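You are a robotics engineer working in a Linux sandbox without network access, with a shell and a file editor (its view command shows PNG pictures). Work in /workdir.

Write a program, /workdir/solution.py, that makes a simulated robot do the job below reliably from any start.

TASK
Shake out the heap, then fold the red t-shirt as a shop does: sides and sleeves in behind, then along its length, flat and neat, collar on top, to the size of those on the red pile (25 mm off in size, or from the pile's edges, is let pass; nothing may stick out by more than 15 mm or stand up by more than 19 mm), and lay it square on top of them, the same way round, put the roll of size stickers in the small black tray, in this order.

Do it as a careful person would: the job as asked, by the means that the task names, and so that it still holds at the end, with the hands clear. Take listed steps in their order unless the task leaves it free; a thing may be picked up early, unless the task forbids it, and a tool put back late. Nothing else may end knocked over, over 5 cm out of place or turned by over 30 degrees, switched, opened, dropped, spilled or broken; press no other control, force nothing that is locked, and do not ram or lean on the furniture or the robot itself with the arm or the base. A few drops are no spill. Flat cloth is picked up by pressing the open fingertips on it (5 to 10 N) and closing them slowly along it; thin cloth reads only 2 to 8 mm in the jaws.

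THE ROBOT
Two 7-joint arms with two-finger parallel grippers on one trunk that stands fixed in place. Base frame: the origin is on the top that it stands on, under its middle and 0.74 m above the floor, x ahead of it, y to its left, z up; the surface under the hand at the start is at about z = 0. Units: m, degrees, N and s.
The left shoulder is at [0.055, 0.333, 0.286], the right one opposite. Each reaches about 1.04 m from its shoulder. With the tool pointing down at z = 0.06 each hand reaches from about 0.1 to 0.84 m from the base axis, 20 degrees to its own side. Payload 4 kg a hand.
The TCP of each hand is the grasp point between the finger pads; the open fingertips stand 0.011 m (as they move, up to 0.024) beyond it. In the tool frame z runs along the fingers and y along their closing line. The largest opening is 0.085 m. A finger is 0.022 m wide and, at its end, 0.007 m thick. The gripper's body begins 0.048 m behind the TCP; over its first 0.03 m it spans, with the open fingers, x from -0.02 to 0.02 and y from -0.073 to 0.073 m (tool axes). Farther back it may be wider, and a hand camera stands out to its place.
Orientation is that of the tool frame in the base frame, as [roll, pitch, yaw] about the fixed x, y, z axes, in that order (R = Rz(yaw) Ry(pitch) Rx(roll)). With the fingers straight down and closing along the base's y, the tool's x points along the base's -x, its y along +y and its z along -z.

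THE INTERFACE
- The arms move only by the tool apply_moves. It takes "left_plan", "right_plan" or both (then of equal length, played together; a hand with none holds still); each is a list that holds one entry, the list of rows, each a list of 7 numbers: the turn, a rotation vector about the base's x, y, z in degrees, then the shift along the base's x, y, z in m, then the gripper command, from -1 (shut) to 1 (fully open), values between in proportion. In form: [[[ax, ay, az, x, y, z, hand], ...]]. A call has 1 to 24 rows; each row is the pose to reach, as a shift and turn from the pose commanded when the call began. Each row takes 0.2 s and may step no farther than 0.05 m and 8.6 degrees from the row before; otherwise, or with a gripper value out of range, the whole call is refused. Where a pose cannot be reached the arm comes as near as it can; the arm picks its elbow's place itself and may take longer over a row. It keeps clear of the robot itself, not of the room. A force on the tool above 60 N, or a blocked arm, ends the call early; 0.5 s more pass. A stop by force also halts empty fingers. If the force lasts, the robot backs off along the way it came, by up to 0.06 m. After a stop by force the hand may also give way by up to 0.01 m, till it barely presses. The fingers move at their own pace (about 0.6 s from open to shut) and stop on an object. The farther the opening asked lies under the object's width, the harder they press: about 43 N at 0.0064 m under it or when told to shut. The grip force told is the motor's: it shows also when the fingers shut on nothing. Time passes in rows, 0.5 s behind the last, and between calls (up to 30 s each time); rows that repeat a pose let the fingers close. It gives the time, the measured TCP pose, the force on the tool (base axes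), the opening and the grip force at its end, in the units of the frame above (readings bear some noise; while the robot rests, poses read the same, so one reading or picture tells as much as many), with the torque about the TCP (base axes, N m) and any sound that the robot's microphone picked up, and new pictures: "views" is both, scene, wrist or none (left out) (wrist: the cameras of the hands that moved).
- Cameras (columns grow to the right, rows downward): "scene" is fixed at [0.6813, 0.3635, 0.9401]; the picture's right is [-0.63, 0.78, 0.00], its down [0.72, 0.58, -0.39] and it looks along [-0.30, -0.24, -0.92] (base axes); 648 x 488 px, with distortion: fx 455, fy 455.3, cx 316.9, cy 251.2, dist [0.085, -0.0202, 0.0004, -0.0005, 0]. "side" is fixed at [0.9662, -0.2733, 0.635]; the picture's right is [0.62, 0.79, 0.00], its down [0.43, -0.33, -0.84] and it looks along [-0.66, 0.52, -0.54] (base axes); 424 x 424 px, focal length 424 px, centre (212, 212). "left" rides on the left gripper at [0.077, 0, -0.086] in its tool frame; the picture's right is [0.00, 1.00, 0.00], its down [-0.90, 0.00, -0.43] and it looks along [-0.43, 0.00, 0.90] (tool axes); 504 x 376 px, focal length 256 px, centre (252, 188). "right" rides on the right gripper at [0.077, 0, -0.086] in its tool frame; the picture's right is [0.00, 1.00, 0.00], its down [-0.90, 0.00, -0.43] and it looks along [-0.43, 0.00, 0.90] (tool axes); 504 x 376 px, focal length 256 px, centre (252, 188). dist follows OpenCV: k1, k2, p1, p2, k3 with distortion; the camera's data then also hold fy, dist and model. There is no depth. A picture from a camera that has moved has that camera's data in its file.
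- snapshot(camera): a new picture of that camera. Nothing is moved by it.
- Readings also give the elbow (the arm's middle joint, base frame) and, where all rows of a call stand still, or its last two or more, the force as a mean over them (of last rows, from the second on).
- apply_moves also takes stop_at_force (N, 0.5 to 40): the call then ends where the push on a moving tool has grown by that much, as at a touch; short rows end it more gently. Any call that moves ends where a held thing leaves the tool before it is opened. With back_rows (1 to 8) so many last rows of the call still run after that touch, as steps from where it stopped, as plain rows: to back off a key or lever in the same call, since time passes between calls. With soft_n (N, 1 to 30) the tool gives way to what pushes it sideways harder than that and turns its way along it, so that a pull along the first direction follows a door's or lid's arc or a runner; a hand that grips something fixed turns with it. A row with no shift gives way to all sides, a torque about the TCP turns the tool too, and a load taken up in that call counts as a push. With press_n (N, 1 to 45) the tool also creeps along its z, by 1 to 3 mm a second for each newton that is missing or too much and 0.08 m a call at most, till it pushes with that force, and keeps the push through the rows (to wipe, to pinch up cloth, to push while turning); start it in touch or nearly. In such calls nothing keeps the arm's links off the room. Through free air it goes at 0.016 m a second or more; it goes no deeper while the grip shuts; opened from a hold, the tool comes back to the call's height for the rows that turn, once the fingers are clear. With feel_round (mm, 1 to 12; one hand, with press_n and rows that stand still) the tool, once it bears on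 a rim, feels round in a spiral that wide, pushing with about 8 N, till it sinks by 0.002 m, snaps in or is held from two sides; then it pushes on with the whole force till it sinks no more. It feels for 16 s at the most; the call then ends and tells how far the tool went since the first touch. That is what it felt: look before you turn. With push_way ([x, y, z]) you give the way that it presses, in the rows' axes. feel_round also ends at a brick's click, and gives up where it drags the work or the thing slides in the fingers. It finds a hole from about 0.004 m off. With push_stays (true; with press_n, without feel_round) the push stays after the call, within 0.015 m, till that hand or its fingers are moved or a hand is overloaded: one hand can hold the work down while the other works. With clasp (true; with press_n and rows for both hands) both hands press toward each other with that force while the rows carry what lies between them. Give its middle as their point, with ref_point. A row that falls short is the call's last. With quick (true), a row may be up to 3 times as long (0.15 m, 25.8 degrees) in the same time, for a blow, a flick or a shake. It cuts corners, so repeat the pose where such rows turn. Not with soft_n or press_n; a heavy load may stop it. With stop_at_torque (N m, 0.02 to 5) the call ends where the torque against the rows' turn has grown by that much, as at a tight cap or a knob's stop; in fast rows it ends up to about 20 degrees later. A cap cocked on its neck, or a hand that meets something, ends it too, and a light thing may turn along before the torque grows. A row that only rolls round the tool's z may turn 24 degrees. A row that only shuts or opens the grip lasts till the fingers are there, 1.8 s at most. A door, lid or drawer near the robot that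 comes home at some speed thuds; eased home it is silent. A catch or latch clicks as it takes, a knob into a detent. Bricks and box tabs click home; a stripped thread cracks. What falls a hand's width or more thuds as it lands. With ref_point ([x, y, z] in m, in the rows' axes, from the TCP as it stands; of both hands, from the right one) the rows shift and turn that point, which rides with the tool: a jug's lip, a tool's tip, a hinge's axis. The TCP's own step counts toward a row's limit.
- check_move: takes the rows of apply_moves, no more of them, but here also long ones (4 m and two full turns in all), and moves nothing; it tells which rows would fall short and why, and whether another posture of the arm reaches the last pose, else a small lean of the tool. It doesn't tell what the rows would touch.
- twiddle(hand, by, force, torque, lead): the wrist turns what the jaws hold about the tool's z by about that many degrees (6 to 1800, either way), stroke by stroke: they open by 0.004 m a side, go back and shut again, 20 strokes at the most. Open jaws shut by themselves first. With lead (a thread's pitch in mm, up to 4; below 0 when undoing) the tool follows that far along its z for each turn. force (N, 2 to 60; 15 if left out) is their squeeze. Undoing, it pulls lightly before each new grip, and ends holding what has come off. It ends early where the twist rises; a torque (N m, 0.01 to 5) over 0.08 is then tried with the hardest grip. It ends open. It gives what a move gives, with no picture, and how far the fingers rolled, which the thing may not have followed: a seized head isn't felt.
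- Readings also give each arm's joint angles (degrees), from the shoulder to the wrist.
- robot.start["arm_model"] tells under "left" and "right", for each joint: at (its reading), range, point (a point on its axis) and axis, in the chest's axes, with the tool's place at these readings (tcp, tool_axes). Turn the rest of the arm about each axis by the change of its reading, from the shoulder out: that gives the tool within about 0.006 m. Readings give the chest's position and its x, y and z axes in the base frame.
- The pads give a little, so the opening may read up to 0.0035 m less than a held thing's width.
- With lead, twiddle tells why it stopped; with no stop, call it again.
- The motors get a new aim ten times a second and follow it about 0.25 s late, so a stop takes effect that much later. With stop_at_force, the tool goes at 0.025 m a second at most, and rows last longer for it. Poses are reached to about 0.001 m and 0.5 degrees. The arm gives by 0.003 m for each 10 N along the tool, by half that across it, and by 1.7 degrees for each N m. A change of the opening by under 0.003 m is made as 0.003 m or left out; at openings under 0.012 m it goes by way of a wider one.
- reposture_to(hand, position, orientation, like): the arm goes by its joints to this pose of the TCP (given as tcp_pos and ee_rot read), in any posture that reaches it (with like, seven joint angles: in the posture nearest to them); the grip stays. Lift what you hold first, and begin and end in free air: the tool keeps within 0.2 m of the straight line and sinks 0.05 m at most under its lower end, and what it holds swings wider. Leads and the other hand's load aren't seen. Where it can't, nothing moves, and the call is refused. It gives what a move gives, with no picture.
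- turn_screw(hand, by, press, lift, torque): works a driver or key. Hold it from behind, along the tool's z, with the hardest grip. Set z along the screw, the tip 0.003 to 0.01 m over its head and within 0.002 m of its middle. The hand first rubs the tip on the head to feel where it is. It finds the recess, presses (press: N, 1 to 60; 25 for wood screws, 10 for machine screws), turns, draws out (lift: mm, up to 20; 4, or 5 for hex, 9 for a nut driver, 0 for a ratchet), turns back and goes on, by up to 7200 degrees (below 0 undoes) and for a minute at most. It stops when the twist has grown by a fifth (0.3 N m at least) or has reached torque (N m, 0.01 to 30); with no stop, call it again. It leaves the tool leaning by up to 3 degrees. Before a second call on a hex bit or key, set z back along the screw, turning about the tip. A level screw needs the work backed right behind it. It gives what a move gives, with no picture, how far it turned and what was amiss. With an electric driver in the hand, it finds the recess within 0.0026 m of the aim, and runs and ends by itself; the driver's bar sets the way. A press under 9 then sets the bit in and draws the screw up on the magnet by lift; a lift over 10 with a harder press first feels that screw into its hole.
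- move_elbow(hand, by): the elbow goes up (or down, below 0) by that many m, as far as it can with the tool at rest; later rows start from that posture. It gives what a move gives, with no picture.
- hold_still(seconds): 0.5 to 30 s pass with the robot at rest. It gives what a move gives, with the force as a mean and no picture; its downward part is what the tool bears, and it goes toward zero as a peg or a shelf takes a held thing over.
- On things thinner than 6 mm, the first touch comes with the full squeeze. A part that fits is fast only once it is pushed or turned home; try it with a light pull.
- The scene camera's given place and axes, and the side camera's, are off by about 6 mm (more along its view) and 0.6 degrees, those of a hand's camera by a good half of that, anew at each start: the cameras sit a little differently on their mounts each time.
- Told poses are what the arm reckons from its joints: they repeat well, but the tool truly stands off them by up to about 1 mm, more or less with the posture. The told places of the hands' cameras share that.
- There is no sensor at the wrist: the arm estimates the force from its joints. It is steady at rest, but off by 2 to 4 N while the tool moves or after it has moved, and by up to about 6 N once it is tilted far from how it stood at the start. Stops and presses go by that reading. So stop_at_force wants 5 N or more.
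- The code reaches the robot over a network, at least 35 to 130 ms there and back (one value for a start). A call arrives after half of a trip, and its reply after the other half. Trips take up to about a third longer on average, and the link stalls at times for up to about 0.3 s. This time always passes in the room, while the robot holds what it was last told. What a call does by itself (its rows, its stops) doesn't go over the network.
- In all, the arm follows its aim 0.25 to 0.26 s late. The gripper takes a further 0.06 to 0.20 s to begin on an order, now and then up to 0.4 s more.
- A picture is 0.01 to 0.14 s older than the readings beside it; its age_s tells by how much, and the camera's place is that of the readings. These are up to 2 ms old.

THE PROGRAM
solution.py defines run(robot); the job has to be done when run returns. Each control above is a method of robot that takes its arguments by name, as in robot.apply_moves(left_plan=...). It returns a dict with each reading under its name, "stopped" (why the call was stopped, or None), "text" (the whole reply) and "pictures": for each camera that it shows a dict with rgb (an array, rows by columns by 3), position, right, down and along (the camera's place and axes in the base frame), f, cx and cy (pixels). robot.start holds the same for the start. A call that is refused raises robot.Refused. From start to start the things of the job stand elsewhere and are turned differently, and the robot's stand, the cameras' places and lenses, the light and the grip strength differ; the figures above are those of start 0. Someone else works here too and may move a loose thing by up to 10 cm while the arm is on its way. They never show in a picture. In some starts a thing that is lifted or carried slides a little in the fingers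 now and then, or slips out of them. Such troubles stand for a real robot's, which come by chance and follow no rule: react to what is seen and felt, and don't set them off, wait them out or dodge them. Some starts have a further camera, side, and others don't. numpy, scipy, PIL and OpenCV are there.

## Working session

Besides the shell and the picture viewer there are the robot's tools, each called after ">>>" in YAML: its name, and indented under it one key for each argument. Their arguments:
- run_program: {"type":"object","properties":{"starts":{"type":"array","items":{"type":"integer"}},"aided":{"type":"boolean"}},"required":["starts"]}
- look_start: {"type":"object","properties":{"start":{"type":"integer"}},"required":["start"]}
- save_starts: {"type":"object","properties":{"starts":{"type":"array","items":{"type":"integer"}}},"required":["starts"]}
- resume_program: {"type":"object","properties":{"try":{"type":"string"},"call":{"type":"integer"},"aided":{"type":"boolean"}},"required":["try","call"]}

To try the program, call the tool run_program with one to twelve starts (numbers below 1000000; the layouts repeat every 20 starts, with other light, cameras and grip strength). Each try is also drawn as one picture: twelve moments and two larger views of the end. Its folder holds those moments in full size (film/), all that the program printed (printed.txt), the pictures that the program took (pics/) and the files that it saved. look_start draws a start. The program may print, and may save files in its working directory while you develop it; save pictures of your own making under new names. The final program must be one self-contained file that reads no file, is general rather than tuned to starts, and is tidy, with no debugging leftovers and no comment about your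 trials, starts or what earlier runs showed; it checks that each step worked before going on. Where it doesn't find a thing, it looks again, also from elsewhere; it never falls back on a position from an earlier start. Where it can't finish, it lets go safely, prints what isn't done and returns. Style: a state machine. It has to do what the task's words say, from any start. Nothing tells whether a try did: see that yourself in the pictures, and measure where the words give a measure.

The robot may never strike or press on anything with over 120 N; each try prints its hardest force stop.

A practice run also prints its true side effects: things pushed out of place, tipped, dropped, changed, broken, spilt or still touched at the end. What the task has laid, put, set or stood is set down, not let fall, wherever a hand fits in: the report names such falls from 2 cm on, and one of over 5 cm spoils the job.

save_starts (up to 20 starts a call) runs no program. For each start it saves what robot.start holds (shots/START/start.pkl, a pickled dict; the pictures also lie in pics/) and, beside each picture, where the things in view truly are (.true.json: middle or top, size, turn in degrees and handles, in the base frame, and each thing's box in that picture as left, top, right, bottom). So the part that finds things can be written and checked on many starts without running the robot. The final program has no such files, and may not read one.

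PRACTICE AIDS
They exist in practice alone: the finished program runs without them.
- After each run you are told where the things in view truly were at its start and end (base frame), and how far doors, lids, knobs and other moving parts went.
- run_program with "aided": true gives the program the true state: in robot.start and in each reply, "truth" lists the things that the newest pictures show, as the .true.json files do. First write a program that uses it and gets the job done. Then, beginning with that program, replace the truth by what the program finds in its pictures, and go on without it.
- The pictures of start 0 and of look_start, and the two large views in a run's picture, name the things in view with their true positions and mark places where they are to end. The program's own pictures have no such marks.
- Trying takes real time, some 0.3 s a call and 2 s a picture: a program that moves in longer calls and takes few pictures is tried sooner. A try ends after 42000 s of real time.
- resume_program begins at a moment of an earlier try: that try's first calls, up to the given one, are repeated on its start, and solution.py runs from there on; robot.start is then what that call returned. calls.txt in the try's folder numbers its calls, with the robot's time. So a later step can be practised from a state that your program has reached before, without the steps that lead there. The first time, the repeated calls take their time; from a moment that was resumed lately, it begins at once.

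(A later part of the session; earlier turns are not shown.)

View /workdir/tmp/a.png

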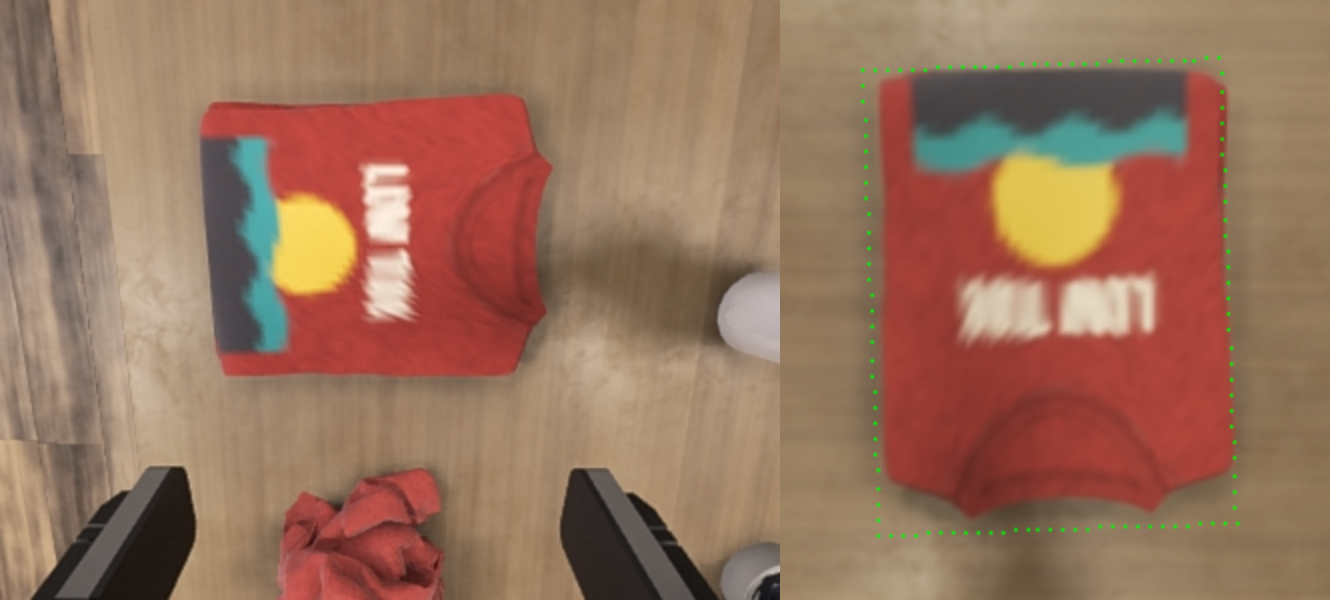

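View /workdir/runs/007_start1/film.png

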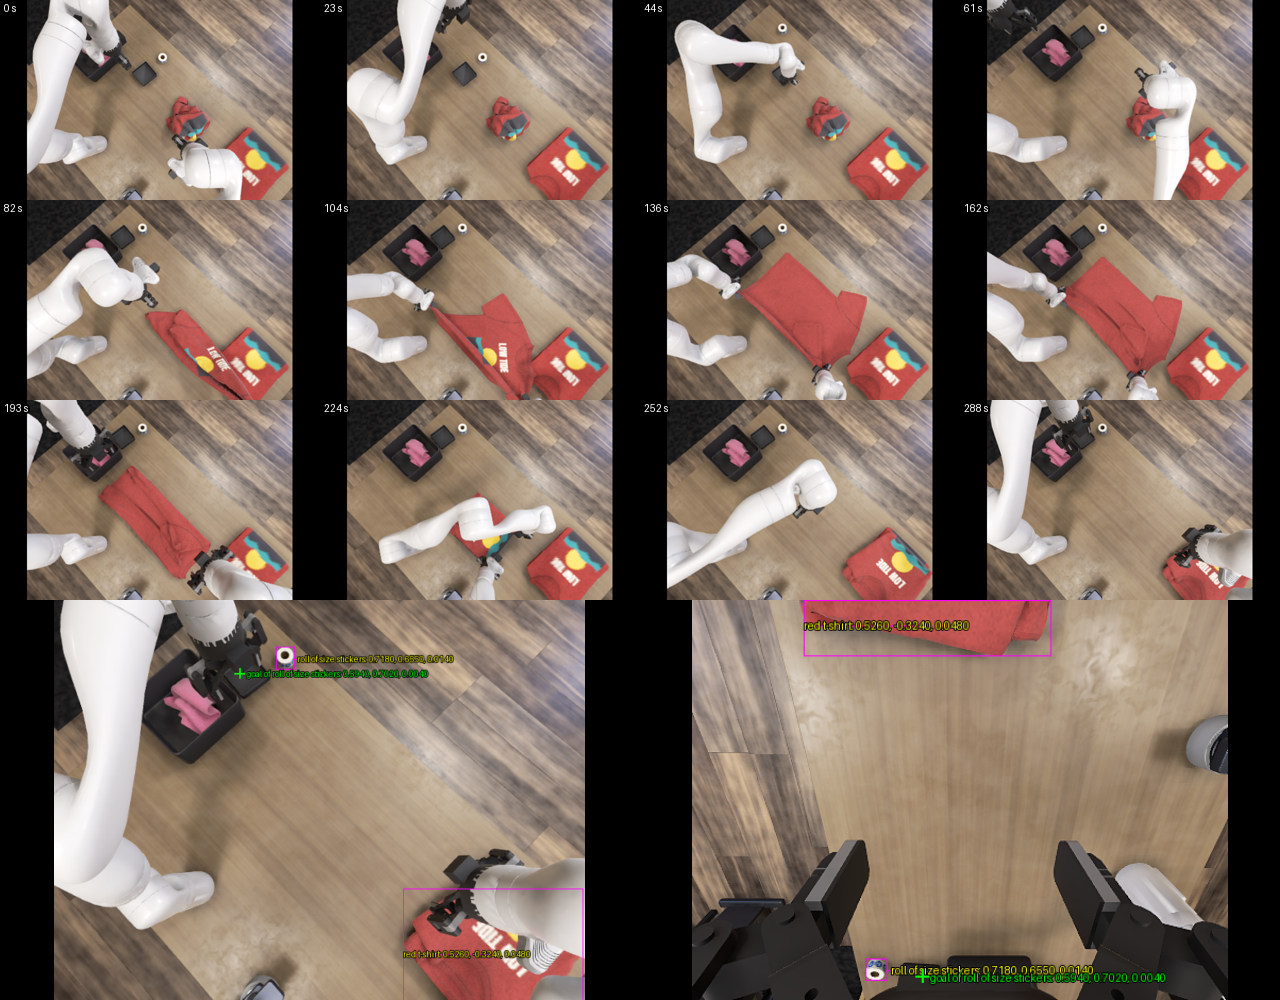

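```bash
cd /workdir && wc -l src/*.py && cat src/10_motion.py
```

```text
  189 src/10_motion.py
  187 src/20_vision.py
   81 src/30_things.py
   86 src/40_cloth.py
  174 src/50_job.py
   88 src/55_small.py
  109 src/60_shake.py
  162 src/70_fold.py
   61 src/80_stack.py
   29 src/90_run.py
   95 src/base.py
   33 src/dbg.py
   13 src/e1.py
   17 src/e2.py
   59 src/e3.py
   35 src/e5.py
 1418 total
import cv2
import numpy as np
from scipy import ndimage
from scipy.spatial import cKDTree
from scipy.spatial.transform import Rotation

HANDS = ('left', 'right')
SIDE = {'left': 1.0, 'right': -1.0}
SHOULDER = {'left': np.array([0.06, 0.33, 0.286]), 'right': np.array([0.06, -0.33, 0.286])}
UPPER_ARM, FOREARM, WRIST_TO_TIP = 0.42, 0.314, 0.334
TIP = 0.024          # the shut fingertips stand this far beyond the TCP
WIDE = 0.085
POINT_DOWN = Rotation.from_euler('xyz', [180, 0, 180], degrees=True)


def unit(v):
    v = np.asarray(v, float)
    return v / (np.linalg.norm(v) + 1e-12)


def heading(v):
    return float(np.degrees(np.arctan2(v[1], v[0])))


def along(degrees):
    return np.array([np.cos(np.radians(degrees)), np.sin(np.radians(degrees))])


def normal(v):
    return np.array([-v[1], v[0]])


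def wrap(angle, centre=0.0, period=360.0):
    return centre + (angle - centre + period / 2) % period - period / 2


def above(p, z):
    return np.array([p[0], p[1], z])


def tool_rotation(yaw, lean):
    """The tool pointing down, turned by yaw, then leaning by the level vector lean (degrees)."""
    tip = Rotation.from_rotvec(np.radians([lean[1], -lean[0], 0.0]))
    return tip * Rotation.from_euler('z', yaw, degrees=True) * POINT_DOWN


def reaches(hand, p, leans):
    """For each lean: can the arm put its fingertips at p, with its elbow up?"""
    angle = np.radians(np.linalg.norm(leans, axis=1)) + 1e-9
    axis = np.c_[np.radians(leans) * (np.sin(angle) / angle)[:, None], -np.cos(angle)]
    wrist = p - WRIST_TO_TIP * axis - SHOULDER[hand]
    span, radius = np.linalg.norm(wrist, axis=1), np.hypot(wrist[:, 0], wrist[:, 1])
    bend = (span ** 2 + FOREARM ** 2 - UPPER_ARM ** 2) / (2 * span * FOREARM)
    slope = np.arctan2(wrist[:, 2], radius) - np.arccos(np.clip(bend, -1, 1))
    forearm = np.c_[wrist[:, :2] * (np.cos(slope) / radius)[:, None], np.sin(slope)]
    straight = (forearm * axis).sum(1) > np.cos(np.radians(108))
    return (span > 0.265) & (span < 0.705) & (radius > 0.10) & straight


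LEAN_STEPS = np.array(sorted(np.arange(-45, 120, 0.5), key=abs))


def least_lean(hand, p, lean=(0.0, 0.0), way=None):
    """The lean nearest to the wanted one, changed along way, with which p is in reach (or None)."""
    outward = unit((p - SHOULDER[hand])[:2])
    way = outward if way is None else way * np.sign(way @ outward + 1e-9)
    leans = np.asarray(lean) + LEAN_STEPS[:, None] * way
    good = reaches(hand, p, leans)
    return leans[good.argmax()] if good.any() else None


def to(p=None, yaw=None, gap=None, lean=None, rows=1):
    """A waypoint of the fingertips; what is left out stays, but a new place is met upright if it can be."""
    if lean is None and p is not None:
        lean = (0.0, 0.0)
    return {'p': p, 'yaw': yaw, 'lean': lean, 'gap': gap, 'rows': rows}


class Arms:
    """Moves the fingertips of one or both hands through waypoints."""

    def __init__(self, robot):
        self.robot = robot
        self.reply = robot.start
        self.gap = {h: self.width(h) if self.width(h) > 0.016 else 0.0 for h in HANDS}

    def width(self, hand):
        return self.reply[hand + '_grip_width']

    def force(self, hand):
        return np.array(self.reply[hand + '_force'])

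    def tcp(self, hand):
        turn = Rotation.from_euler('xyz', self.reply[hand + '_ee_rot'], degrees=True)
        return np.array(self.reply[hand + '_tcp_pos']), turn

    def state(self, hand):
        """x, y, z of the fingertips, yaw, lean (two numbers) and opening."""
        p, turn = self.tcp(hand)
        axis = turn.apply([0, 0, 1])
        lean = unit(axis[:2]) * np.degrees(np.arccos(np.clip(-axis[2], -1, 1)))
        yaw = -np.degrees((tool_rotation(0, lean).inv() * turn).as_rotvec()[2])
        return np.r_[p + TIP * axis, wrap(yaw, 160 * SIDE[hand]), lean, self.gap[hand]]

    def tip(self, hand):
        return self.state(hand)[:3]

    def unwind(self, hand, state):
        """Go to a state in the elbow-up posture that all other moves count on."""
        azimuth = -SIDE[hand] * heading(state[:3] - SHOULDER[hand])
        like = [azimuth, 15, 0, 85, 0, 80, wrap(180 - azimuth - SIDE[hand] * state[3])]
        place, turn = self.pose(hand, state)
        self.reply = self.robot.reposture_to(hand=hand, position=place.tolist(), like=like,
                                             orientation=turn.as_euler('xyz', degrees=True).tolist())

    def keep_elbow_up(self, hand):
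        """Bring back an elbow that has swung aside, if the hand is open and in free air."""
        if abs(self.reply[hand + '_joint angles'][2]) > 40 and self.gap[hand] > 0.06 and self.tip(hand)[2] > 0.28:
            log('unwinding', hand, self.reply[hand + '_joint angles'])
            try:
                self.unwind(hand, self.state(hand))
            except self.robot.Refused:
                pass

    @staticmethod
    def pose(hand, state):
        lean = least_lean(hand, state[:3], state[4:6])
        turn = tool_rotation(state[3], state[4:6] if lean is None else lean)
        return state[:3] - TIP * turn.apply([0, 0, 1]), turn

    def leg(self, begin, end, step, turn, least):
        """Evenly spaced rows from one state of the hands to the next."""
        share = np.linspace(0, 1, 17)
        cost = np.full(len(share) - 1, 1e-6)
        for h in begin:
            poses = [self.pose(h, begin[h] + u * (end[h] - begin[h])) for u in share]
            cost = np.maximum(cost, [max(np.linalg.norm(b[0] - a[0]) / step, np.degrees((b[1] * a[1].inv()).magnitude()) / turn)
                                     for a, b in zip(poses, poses[1:])])
        total = np.r_[0, np.cumsum(cost)]
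        count = max(least, int(np.ceil(total[-1])))
        shares = np.interp(np.arange(1, count + 1) / count, total / total[-1], share)
        return [{h: begin[h] + u * (end[h] - begin[h]) for h in begin} for u in shares]

    def move(self, ways, speed=0.24, views=None, **options):
        """Run the waypoints of each hand in step. False if the move was stopped or fell short."""
        ways = {h: w if isinstance(w, list) else [w] for h, w in ways.items()}
        quick = speed > 0.25
        now = {h: self.state(h) for h in ways}
        rows = []
        for i in range(max(len(w) for w in ways.values())):
            goal, least = {h: s.copy() for h, s in now.items()}, 1
            for h, way in ways.items():
                point = way[i] if i < len(way) else to()
                least = max(least, point['rows'])
                for key, part in (('p', slice(0, 3)), ('yaw', 3), ('lean', slice(4, 6)), ('gap', 6)):
                    if point[key] is not None:
                        goal[h][part] = point[key]
            rows += self.leg(now, goal, 0.2 * speed, 17.0 if quick else 7.6, least)
            now = goal
        if quick:
            options['quick'] = True
        while rows:
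            rows = self.play(rows, 3 if quick else 1, views, options)
            if self.reply['stopped']:
                return False
        return 'press_n' in options or all(np.linalg.norm(self.tip(h) - now[h][:3]) < 0.015 for h in ways)

    def play(self, rows, scale, views, options):
        """Send as many rows as one call takes; gives back the rest."""
        origin = {h: self.tcp(h) for h in rows[0]}
        last, plans, rest = dict(origin), {h: [] for h in origin}, list(rows)
        for _ in range(24):
            poses = {h: self.pose(h, rest[0][h]) for h in origin}
            turns = {h: (poses[h][1] * last[h][1].inv()).as_rotvec() for h in origin}
            excess = max(max(np.linalg.norm(poses[h][0] - last[h][0]) / 0.0498, np.degrees(np.linalg.norm(turns[h])) / 8.5)
                         for h in origin) / scale
            share = 1 / np.ceil(max(excess, 1))
            for h, (p, turn) in origin.items():
                last[h] = (last[h][0] + share * (poses[h][0] - last[h][0]), Rotation.from_rotvec(share * turns[h]) * last[h][1])
                self.gap[h] = rest[0][h][6]
                grip = np.clip(2 * self.gap[h] / WIDE - 1, -1, 1)
                plans[h].append(np.r_[np.degrees((last[h][1] * turn.inv()).as_rotvec()), last[h][0] - p, grip].tolist())
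            if share == 1:
                rest.pop(0)
            if not rest:
                options = dict(options, views=views) if views else options
                break
        self.reply = self.robot.apply_moves(**{h + '_plan': [plan] for h, plan in plans.items()}, **options)
        return rest
```

```bash
cd /workdir && cat src/50_job.py src/dbg.py src/90_run.py
```

```text
# ---------------------------------------------------------------- the job

FAST = 0.5
SHOULDER_GRIP = 0.05   # how far down from the collar's peaks a shoulder is held
APART = {'left': np.array([-10.0, 0.0]), 'right': np.array([14.0, 0.0])}   # leans that keep the wrists apart
ARCH = ((-0.7, 0.35), (0.0, 0.7), (0.65, 0.45), (1.0, 0.0))   # a flap's way over its fold line, in flap lengths


class Trouble(Exception):
    """A step did not work; carries the state to go on with."""

    def __init__(self, what, state):
        super().__init__(what)
        self.state = state


def peer(hand, spot, height, yaw):
    """The waypoint that aims a hand's camera at a spot, from as nearly above it as the arm reaches."""
    outward = unit(np.asarray(spot)[:2] - SHOULDER[hand][:2])
    for back in np.arange(0.0, 0.5, 0.01):
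        lean = -12 * along(yaw) + np.degrees(np.arctan2(back, height)) * outward
        p = above(np.asarray(spot)[:2] - back * outward, height) + tool_rotation(yaw, lean).apply([-0.077, 0, 0.086 + TIP])
        if reaches(hand, p, lean[None])[0]:
            return to(p, yaw, WIDE, lean)
    return to(above(spot, height - 0.12), yaw, WIDE)


def stance(hand, p, closing, usual=None, wanted=(0.0, 0.0)):
    """Yaw and lean with both fingertips level at p, closing as nearly along this heading as the reach allows."""
    usual = 160 * SIDE[hand] if usual is None else usual
    options = []
    for twist in range(-90, 91, 5):
        yaw = wrap(closing - 90, usual, 180) + twist
        lean = least_lean(hand, p, along(yaw) * (along(yaw) @ wanted), along(yaw))
        if lean is not None and 45 <= yaw * SIDE[hand] <= 285:
            options.append((abs(twist) + 0.7 * np.linalg.norm(lean - wanted) + 3 * max(0, np.linalg.norm(lean) - 28), yaw, lean))
    if not options:
        raise Trouble('a place is out of reach', 'gather')
    return min(options, key=lambda option: option[0])[1:]


class Job:
    """The state machine: each state is a method that gives the name of the next."""

    def __init__(self, robot):
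        self.robot, self.arms = robot, Arms(robot)
        self.pile = self.basket = self.table_edge = self.tray_home = None
        self.move = self.arms.move

    # ---- looking

    def views(self, hands, hide_pile=True):
        """The newest pictures of these hands, blind to the other arm and to the pile."""
        views = []
        for hand in hands:
            view = View(self.arms.reply['pictures'][hand], self.arms.width(hand))
            other = HANDS[hand == 'left']
            p, turn = self.arms.tcp(other)
            wrist = p + turn.apply([0, 0, -0.31])
            view.hide(p + turn.apply([[0, 0, 0], [0, 0.04, -0.07], [0, -0.04, -0.07], [0.07, 0, -0.1]]), 0.045)
            view.hide([p + turn.apply([0, 0, -0.1]), wrist], 0.06)
            view.hide(np.linspace(wrist, self.arms.reply[other + '_elbow'], 5), 0.06)
            if hide_pile and self.pile is not None:
                view.hide([above(c, z) for c in self.pile.corners(0.008) for z in (0, PILE_TOP)])
            views.append(view)
        return views

    def look(self, hide_pile=True, **ways):
        """Move hands to where they see well, and take their pictures."""
        ways = {h: (w if isinstance(w, list) else [w]) + [to()] for h, w in ways.items()}
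        self.move(ways, FAST, views='wrist')
        if any(h not in (self.arms.reply.get('pictures') or {}) for h in ways):
            self.move({h: to() for h in ways}, views='wrist')
        views = self.views(list(ways), hide_pile)
        for hand in ways:
            self.arms.keep_elbow_up(hand)
        return views

    def bench(self):
        """The part of the table where the shirt may lie."""
        return (GRID_X > 0.125) & (GRID_X < self.table_edge - 0.004) & (GRID_Y < self.basket[1] + 0.01)

    def pile_side(self):
        return self.pile.corners()[:, 1].max()

    # ---- handling cloth

    def holds(self, hand):
        return 0.0012 < self.arms.width(hand) < 0.03

    def pinch(self, grips, gap, z=0.003, anchor=None, force=7):
        """Press the open fingertips on the cloth and shut them along it. grips: hand -> (place, yaw, lean).

        With an anchor way, the finger on that side stays where it is and the other comes to it.
        """
        short = 0.013 * (gap / WIDE) ** 2
        self.move({h: to(above(p, z + 0.06), yaw, gap, lean) for h, (p, yaw, lean) in grips.items()}, FAST)
        tips = {h: above(p, z + 0.004) + short * tool_rotation(yaw, lean).apply([0, 0, 1]) for h, (p, yaw, lean) in grips.items()}
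        self.move({h: to(tips[h], lean=grips[h][2]) for h in grips}, 0.15)
        ways = {}
        for hand, (_, yaw, _) in grips.items():
            closing, state = along(yaw + 90), self.arms.state(hand)
            drift = 0.0 if anchor is None else (closing @ anchor) * gap / 2
            ways[hand] = [to(rows=3), to(state[:3] + above(drift * closing, 0), gap=0.0, lean=state[4:6], rows=5), to()]
        self.move(ways, press_n=force)
        show(self.arms, 'pinched')

    def take_edges(self, edges, inward, z, usual=None, leans=None):
        """Pinch all layers at these points of an edge, closing across it; an empty hand tries again farther in."""
        gap, depth = VARIANT.get('edge', (0.045, 0.03))
        empty = list(edges)
        for gap, depth in ((gap, depth), (0.04, 0.045), (0.055, 0.045)):
            places = {h: edges[h] + (depth - gap / 2) * inward for h in empty}
            grips = {h: (p, *stance(h, above(p, z), heading(inward), (usual or {}).get(h), (leans or {}).get(h, (0.0, 0.0))))
                     for h, p in places.items()}
            log('edge grips', grips, gap, depth)
            self.move({h: to(above(p, max(0.07, min(0.2, self.arms.tip(h)[2]))), yaw, gap, lean) for h, (p, yaw, lean) in grips.items()}, FAST)
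            self.pinch(grips, gap, z, inward)
            empty = [h for h in empty if not self.holds(h)]
            if not empty:
                return
            self.let_go(empty)
        raise Trouble('the edge of the cloth cannot be pinched', 'gather')

    def check_hold(self, hands, state):
        if not all(self.holds(h) for h in hands):
            raise Trouble('the cloth is not in the fingers', state)

    def let_go(self, hands, gap=0.025, away=(0.0, 0.0), rise=0.07, smooth=False):
        """Open the fingers a little and lift them off."""
        if smooth:
            gap = 0.04
            self.move({h: [to(rows=3), to(self.arms.tip(h) + above(gap / 2 * unit(away), 0), gap=gap, lean=self.arms.state(h)[4:6], rows=4)]
                       for h in hands}, press_n=4)
            away = (0.0, 0.0)
        ways = {}
        for h in hands:
            state = self.arms.state(h)
            ways[h] = [to(gap=gap), to(rows=2), to(state[:3] + above(away, 0.02), lean=state[4:6], rows=2),
                       to(state[:3] + above(away, rise), lean=state[4:6])]
        self.move(ways)

    # ---- the table and the things on it

    def survey(self):
        for hand in ('right', 'left'):
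            self.arms.unwind(hand, np.array([0.42, 0.3 * SIDE[hand], 0.40, 180 * SIDE[hand], 0, 0]))
        return 'find_things'

    def find_things(self):
        for x, y in ((0.5, 0.32), (0.42, 0.24), (0.58, 0.44)):
            left, right = self.look(left=peer('left', [x, y], 0.62, 180), right=peer('right', [x, y - 0.64], 0.62, -180), hide_pile=False)
            tray, pile = find_tray(left), find_print(right.plan(PILE_TOP))
            if tray is None or pile is None:
                continue
            left, right = self.look(left=peer('left', tray.middle + [0.02, 0.08], 0.56, 270),
                                    right=peer('right', pile[0] - 0.075 * pile[1], 0.585, -270), hide_pile=False)
            tray, self.pile, self.table_edge = find_tray(left), find_pile(right), find_table_edge(left)
            self.basket = None if tray is None else find_basket(left, tray)
            if all(thing is not None for thing in (tray, self.pile, self.basket, self.table_edge)):
                log('found', tray.middle, self.pile.middle, heading(self.pile.way), self.pile.length, self.pile.width, self.basket, self.table_edge)
                return 'clear_roll'
        raise Trouble('the pile, the tray or the basket is not found', 'give_up')

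    def seek(self, finder, near):
        """Find a small thing with the left camera: from over where it was, then from round about."""
        for shift, height in (((0, 0), 0.33), ((-0.05, -0.08), 0.5), ((0, 0.12), 0.5), ((-0.1, -0.3), 0.55)):
            view, = self.look(left=peer('left', np.asarray(near) + shift - [0.03, 0], height, 180))
            found = finder(view)
            if found is not None:
                return found
        return None


import time
LOG = open('log.txt', 'w')
T0 = time.time()
def log(*a):
    print(*[np.round(x, 3).tolist() if isinstance(x, np.ndarray) else (round(x, 3) if isinstance(x, float) else x) for x in a], file=LOG); LOG.flush()
def show(arms, tag=''):
    L = arms.reply
    log(tag, 't=%.1f real=%.0f' % (L['clock'], time.time() - T0), *[(h[0], np.round(arms.tip(h), 3).tolist(), L[h+'_force'], L[h+'_grip_width'], round(L[h+'_joint angles'][2])) for h in HANDS], L.get('stopped') or '')
    for t in L.get('truth', []) or []:
        if t.get('name') == 'red t-shirt': log('    ', t['own_corners'], 'neck', t['neck'], 'top', t['top_z'], 'open', t['lies_open'])

_move = Arms.move
def _logged(self, ways, *a, **k):
    ok = _move(self, ways, *a, **k)
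    odd = [l[:200] for l in self.reply['text'].split('\n') if l and ':' not in l[:24] and 'joints allow' not in l]
    if not ok or (odd and 'press_n' not in k): log('  ! move', ok, list(ways), 't=%.1f' % self.reply['clock'], self.reply['stopped'], odd[:3], *([] if ok else [self.reply[h + '_joint angles'] for h in ways]))
    return ok
Arms.move = _logged

import pickle, base64
RESUME = None
def remember(job, state):
    d = {k: (('box', vars(v)) if isinstance(v, Box) else v) for k, v in vars(job).items() if k not in ('robot', 'arms', 'move')}
    with open('states.txt', 'a') as f:
        print(state, job.arms.reply['clock'], base64.b64encode(pickle.dumps((state, d, dict(job.arms.gap), dict(VARIANT)))).decode(), file=f)
def restore(job):
    if RESUME is None: return None
    state, d, gap, variant = pickle.loads(base64.b64decode(RESUME[0]))
    for k, v in d.items(): setattr(job, k, Box(**v[1]) if isinstance(v, tuple) and isinstance(v[0], str) and v[0] == 'box' else v)
    job.arms.gap.update(gap); VARIANT.clear(); VARIANT.update(variant); VARIANT.update(RESUME[1])
    return state

    def give_up(self):
        for hand in HANDS:
            if self.holds(hand) and self.arms.gap[hand] < 0.01:
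                self.move({hand: to(above(self.arms.tip(hand), 0.06))}, FAST)
                self.let_go([hand])
        if self.pile is not None:
            self.overview([0.48, self.middle_y()])
        show(self.arms, 'gave up')
        return 'done'


VARIANT = {}


def run(robot):
    VARIANT.update(VARIANTS.get(round(robot.start['left_tcp_pos'][0], 4), {}))
    job, state, count = Job(robot), 'survey', 0
    state = restore(job) or state
    while state != 'done':
        log('==', state)
        remember(job, state)
        try:
            state = getattr(job, state)()
        except Trouble as trouble:
            log('TROUBLE', str(trouble))
            print('trouble in', state, ':', trouble)
            count += 1
            state = trouble.state if trouble.state == state and count < 3 and state[:4] in ('clea', 'retu', 'stow', 'take') else 'give_up'
```

```bash
cd /workdir && cat src/55_small.py src/60_shake.py
```

```text
    def approach(self, finder, near, state):
        """Find a small thing and look at it from close by until two looks agree."""
        last = None
        for _ in range(4):
            found = self.seek(finder, near)
            if found is None:
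                break
            last, near = near, getattr(found, 'middle', found)
            if np.linalg.norm(near - last) < 0.04:
                return found
        raise Trouble('the roll or the tray is not found', state)

    def carry_roll(self, near, goal, floor, height, state):
        """Take the roll by its sides and set it down at goal, on a floor of this height."""
        roll = self.approach(find_roll, near, state)
        far = max((roll, goal), key=lambda p: np.linalg.norm(p - SHOULDER['left'][:2]))
        yaw, lean = stance('left', above(far, 0.003), heading(far - SHOULDER['left'][:2]) + 90, 180)
        slant = 0.012 * np.radians(lean)

        def at(p, z, **more):
            return to(above(p + slant, z), lean=lean, **more)

        view, = self.look(left=at(roll, 0.08, yaw=yaw, gap=WIDE))
        again = find_roll(view)
        if again is None or np.linalg.norm(again - roll) > 0.015:
            raise Trouble('the roll has moved', state)
        self.move({'left': [at(again, 0.003), to(gap=ROLL_SIZE - 0.004, rows=4), to(rows=2)]}, 0.15)
        show(self.arms, 'roll')
        held = self.arms.width('left') > ROLL_SIZE - 0.0035 or self.arms.reply['left_gripper_force'] > 5
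        log('roll grip', self.arms.reply['left_gripper_force'])
        if held:
            held = self.move({'left': [at(again, height), at(goal, height), at(goal, floor + 0.012)]}, 0.2)
            self.move({'left': at(self.arms.tip('left')[:2] - slant, floor + 0.0025, rows=2)}, 0.1)
        self.let_go(['left'], gap=ROLL_SIZE + 0.014, rise=0.08)
        if not held:
            raise Trouble('the roll was not carried', state)

    def carry_tray(self, near, goal, turn, state):
        """Take the tray by its right wall and set it down at goal, passing in front of the basket."""
        tray = self.approach(find_tray, near, state)
        self.tray_home = self.tray_home or tray
        wall = along(wrap(heading(tray.way), -75, 90))
        turn = 0.0 if turn is None else wrap(turn - heading(tray.way), 0, 90)
        reach = TRAY_SIZE / 2 - 0.002
        begin, end = tray.middle + reach * wall, goal + reach * along(heading(wall) + turn)
        yaw = heading(wall) + 270
        lean = max((least_lean('left', above(p, 0.01), way=normal(wall)) for p in (begin, end)),
                   key=lambda v: 0 if v is None else np.linalg.norm(v))
        lean = np.zeros(2) if lean is None else lean
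        view, = self.look(left=to(above(begin, 0.11), yaw, 0.034, lean))
        again = find_tray(view)
        if again is not None and np.linalg.norm(again.middle - tray.middle) > 0.012:
            raise Trouble('the tray has moved', state)
        log('tray again', again and again.middle - tray.middle)
        self.move({'left': [to(above(begin, 0.011), lean=lean), to(gap=0.0, rows=3), to(rows=2)]}, 0.15)
        show(self.arms, 'tray')
        held = self.holds('left')
        if held:
            corner = np.array([max(begin[0], end[0]), min(begin[1], end[1])])
            held = self.move({'left': [to(above(begin, 0.018), lean=lean), to(above(corner, 0.018), lean=lean),
                                       to(above(end, 0.018), yaw + turn, lean=lean), to(above(end, 0.011), lean=lean, rows=2)]}, 0.2)
        self.let_go(['left'])
        if not held:
            raise Trouble('the tray was not carried', state)

    def roll_berth(self):
        return np.array([self.table_edge - 0.055, self.basket[1] + 0.05])

    def tray_berth(self):
        return np.array([self.table_edge - 0.18, self.basket[1] + 0.095])

    def clear_roll(self):
        self.carry_roll([self.table_edge - 0.12, self.basket[1] - 0.17], self.roll_berth(), 0.0, 0.012, 'clear_roll')
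        return 'clear_tray'

    def clear_tray(self):
        self.carry_tray(self.basket - [0.0, 0.15], self.tray_berth(), None, 'clear_tray')
        return 'gather'

    def return_tray(self):
        self.carry_tray(self.tray_berth(), self.tray_home.middle, heading(self.tray_home.way), 'return_tray')
        return 'stow_roll'

    def stow_roll(self):
        tray = self.approach(find_tray, self.tray_home.middle, 'stow_roll')
        self.carry_roll(self.roll_berth(), tray.middle, 0.004, TRAY_TOP + 0.014, 'stow_roll')
        return 'done'

    # ---- from the heap to a spread shirt

    def middle_y(self):
        return (self.pile_side() + self.basket[1]) / 2

    def overview(self, centre, spread=0.26, skew=0.0, z=0.40):
        """Both cameras look in toward a place from either side of it."""
        return self.look(**{h: to([centre[0] + SIDE[h] * skew, centre[1] + SIDE[h] * spread, z], 270 * SIDE[h], WIDE) for h in HANDS})

    def stand_aside(self):
        return to([0.36, self.basket[1] + 0.05, 0.38], 230, WIDE)

    def take_tip(self, hand, tip, outward, gap, usual=None):
        """Look at a corner of the cloth from close by, then pinch it."""
        yaw, lean = stance(hand, above(tip, 0.005), heading(outward) + 90, usual)
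        view, = self.look(**{hand: to(above(tip, 0.13), yaw, WIDE, lean)})
        cloth = Cloth([view], self.bench(), 0.006)
        again = cloth.tip(outward, tip, 0.06)
        if again is None or np.linalg.norm(again - tip) > 0.045:
            raise Trouble('the cloth has moved', 'gather')
        log('tip', tip, again, cloth.inward(again), yaw, lean)
        self.pinch({hand: (again + 0.018 * cloth.inward(again), yaw, lean)}, gap, z=0.008)

    def gather(self):
        """Take the bit that stands out most from the heap."""
        cloth = Cloth(self.overview([self.table_edge - 0.3, self.middle_y() - 0.1]), self.bench(), 0.02)
        if area(cloth.mask) < 0.01:
            raise Trouble('the shirt is not found', 'gather')
        middle = GRID[cloth.mask].mean(0)
        views = self.overview(middle, 0.19, 0.12, 0.35) + self.overview(middle, 0.19, -0.12, 0.35)
        cloth = Cloth(views, self.bench(), 0.008)
        tip, middle = cloth.lobes()[0], GRID[cloth.mask].mean(0)
        log('lobes', [round(float(np.linalg.norm(t - middle)), 3) for t in cloth.lobes()[:3]])
        self.move({'left': self.stand_aside(), 'right': to(above(tip, 0.3), -180)}, FAST)
        self.take_tip('right', tip, unit(tip - middle), 0.05)
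        return 'shake'

    def shake(self):
        """Let the shirt hang from that bit, shake it, and draw it off so that its lowest corner trails."""
        top = np.array([0.47, min(self.middle_y() + 0.08, 0.3), 0.88])
        self.move({'right': [to(above(self.arms.tip('right'), 0.25)), to(top, -140)]}, 0.4)
        self.check_hold(['right'], 'gather')
        self.move({'right': [to(top - [0, 0, 0.08]), to(top)] * 3 + [to(rows=2)]}, 0.7)
        show(self.arms, 'shaken')
        end = np.array([0.40, top[1] - 0.60, 0.33])
        self.move({'right': [to(top - [0, 0.02, 0.14]), to(end, -100)]}, 0.3)
        self.check_hold(['right'], 'gather')
        outward = unit((top - end)[:2])
        view, = self.look(left=peer('left', top[:2] - 0.02 * outward, 0.5, 180))
        show(self.arms, 'trailing')
        tip = Cloth([view], self.bench(), 0.006).tip(outward)
        if tip is None:
            raise Trouble('no corner trails on the table', 'gather')
        self.take_tip('left', tip, outward, 0.05, 110)
        return 'spread'

    def hold_out(self, x, z, right_y, span, slope=0.0):
        """Waypoints for both hands, holding an edge of the shirt across the table."""
        return {'left': to([x, right_y + span, z + slope], 110), 'right': to([x, right_y, z], -110)}

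    def carry(self, stations, speed, **options):
        return self.move({h: [station[h] for station in stations] for h in HANDS}, speed, **options)

    def spread(self):
        """Stretch the shirt between the two corners, shake it out and draw it onto the table."""
        x, y, span = self.table_edge - 0.02, self.pile_side() - 0.12, 0.745
        self.carry([self.hold_out(0.5, 0.35, y + 0.08, span - 0.16), self.hold_out(x - 0.1, 0.6, y + 0.04, span - 0.08)], 0.4)
        self.check_hold(HANDS, 'gather')
        self.carry([self.hold_out(x - 0.1, 0.6, y, span)], 0.1, stop_at_force=7)
        show(self.arms, 'stretched')
        y, span = self.arms.tip('right')[1], self.arms.tip('left')[1] - self.arms.tip('right')[1]
        flap = [self.hold_out(x - 0.06, 0.52, y, span), self.hold_out(x - 0.1, 0.62, y, span)]
        self.carry(flap * 2 + [self.hold_out(x + 0.05, 0.56, y, span)], 0.6)
        self.check_hold(HANDS, 'gather')
        near = max(0.24, self.table_edge - 0.52)
        self.carry([self.hold_out(x + 0.05, 0.42, y, span), self.hold_out(near, 0.15, y, span),
                    {'left': to([near, y + span, 0.04]), 'right': to([near, y + 0.01, 0.06])}], 0.3)
        show(self.arms, 'laid')
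        self.check_hold(HANDS, 'gather')
        drawn = np.array([0.15, 0.055, 0.0])   # the shirt comes to lie this much nearer than its held corners
        self.guess = frame_through([CUFF_TOP, (HEM[0], -HEM[1])], [self.arms.tip(h) - drawn for h in ('right', 'left')])
        self.let_go(['right'], gap=0.04)
        return 'take_shoulder'

    def take_shoulder(self):
        """Find the collar, and pinch the shoulder where the first side is to be folded."""
        view, = self.look(right=[to(above(self.arms.tip('right'), 0.3), -150), peer('right', self.guess.at(0.12, -0.16), 0.5, -180)])
        show(self.arms, 'diagonal')
        cloth = Cloth([view], self.bench())
        shape = np.vstack([trace(NECK[:3], 1), trace(NECK + [SEAM, CUFF_TOP, CUFF_LOW, ARMPIT, (0.4, HEM[1])], -1)])
        frame, miss = cloth.fit(shape, self.guess, 0.12, 20)
        log('diagonal fit', frame.middle, heading(frame.way), miss, cloth.shows_letters(frame))
        if miss > 0.0085 or not cloth.shows_letters(frame):
            raise Trouble('the shirt does not lie with its front up', 'gather')
        collar = np.vstack([trace(NECK[:2], 1), trace(NECK + [SEAM, CUFF_TOP], -1)])
        place = frame.at(SHOULDER_GRIP, -self.half_width())
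        yaw, lean = stance('right', above(place, 0.003), heading(frame.way) + 90, -150)
        view, = self.look(right=to(above(place, 0.16), yaw, WIDE, lean))
        frame, miss = Cloth([view], self.bench()).fit(collar, frame, 0.02, 6)
        log('shoulder', place, frame.at(SHOULDER_GRIP, -self.half_width()), miss, yaw, lean)
        if miss > 0.009:
            raise Trouble('the shirt has moved', 'take_shoulder')
        self.pinch({'right': (frame.at(SHOULDER_GRIP, -self.half_width()), yaw, lean)}, 0.035)
        self.shoulder_yaw = yaw - heading(frame.way) + 90
        return 'turn_over'

    def half_width(self):
        return self.pile.width / 2 + 0.002
```

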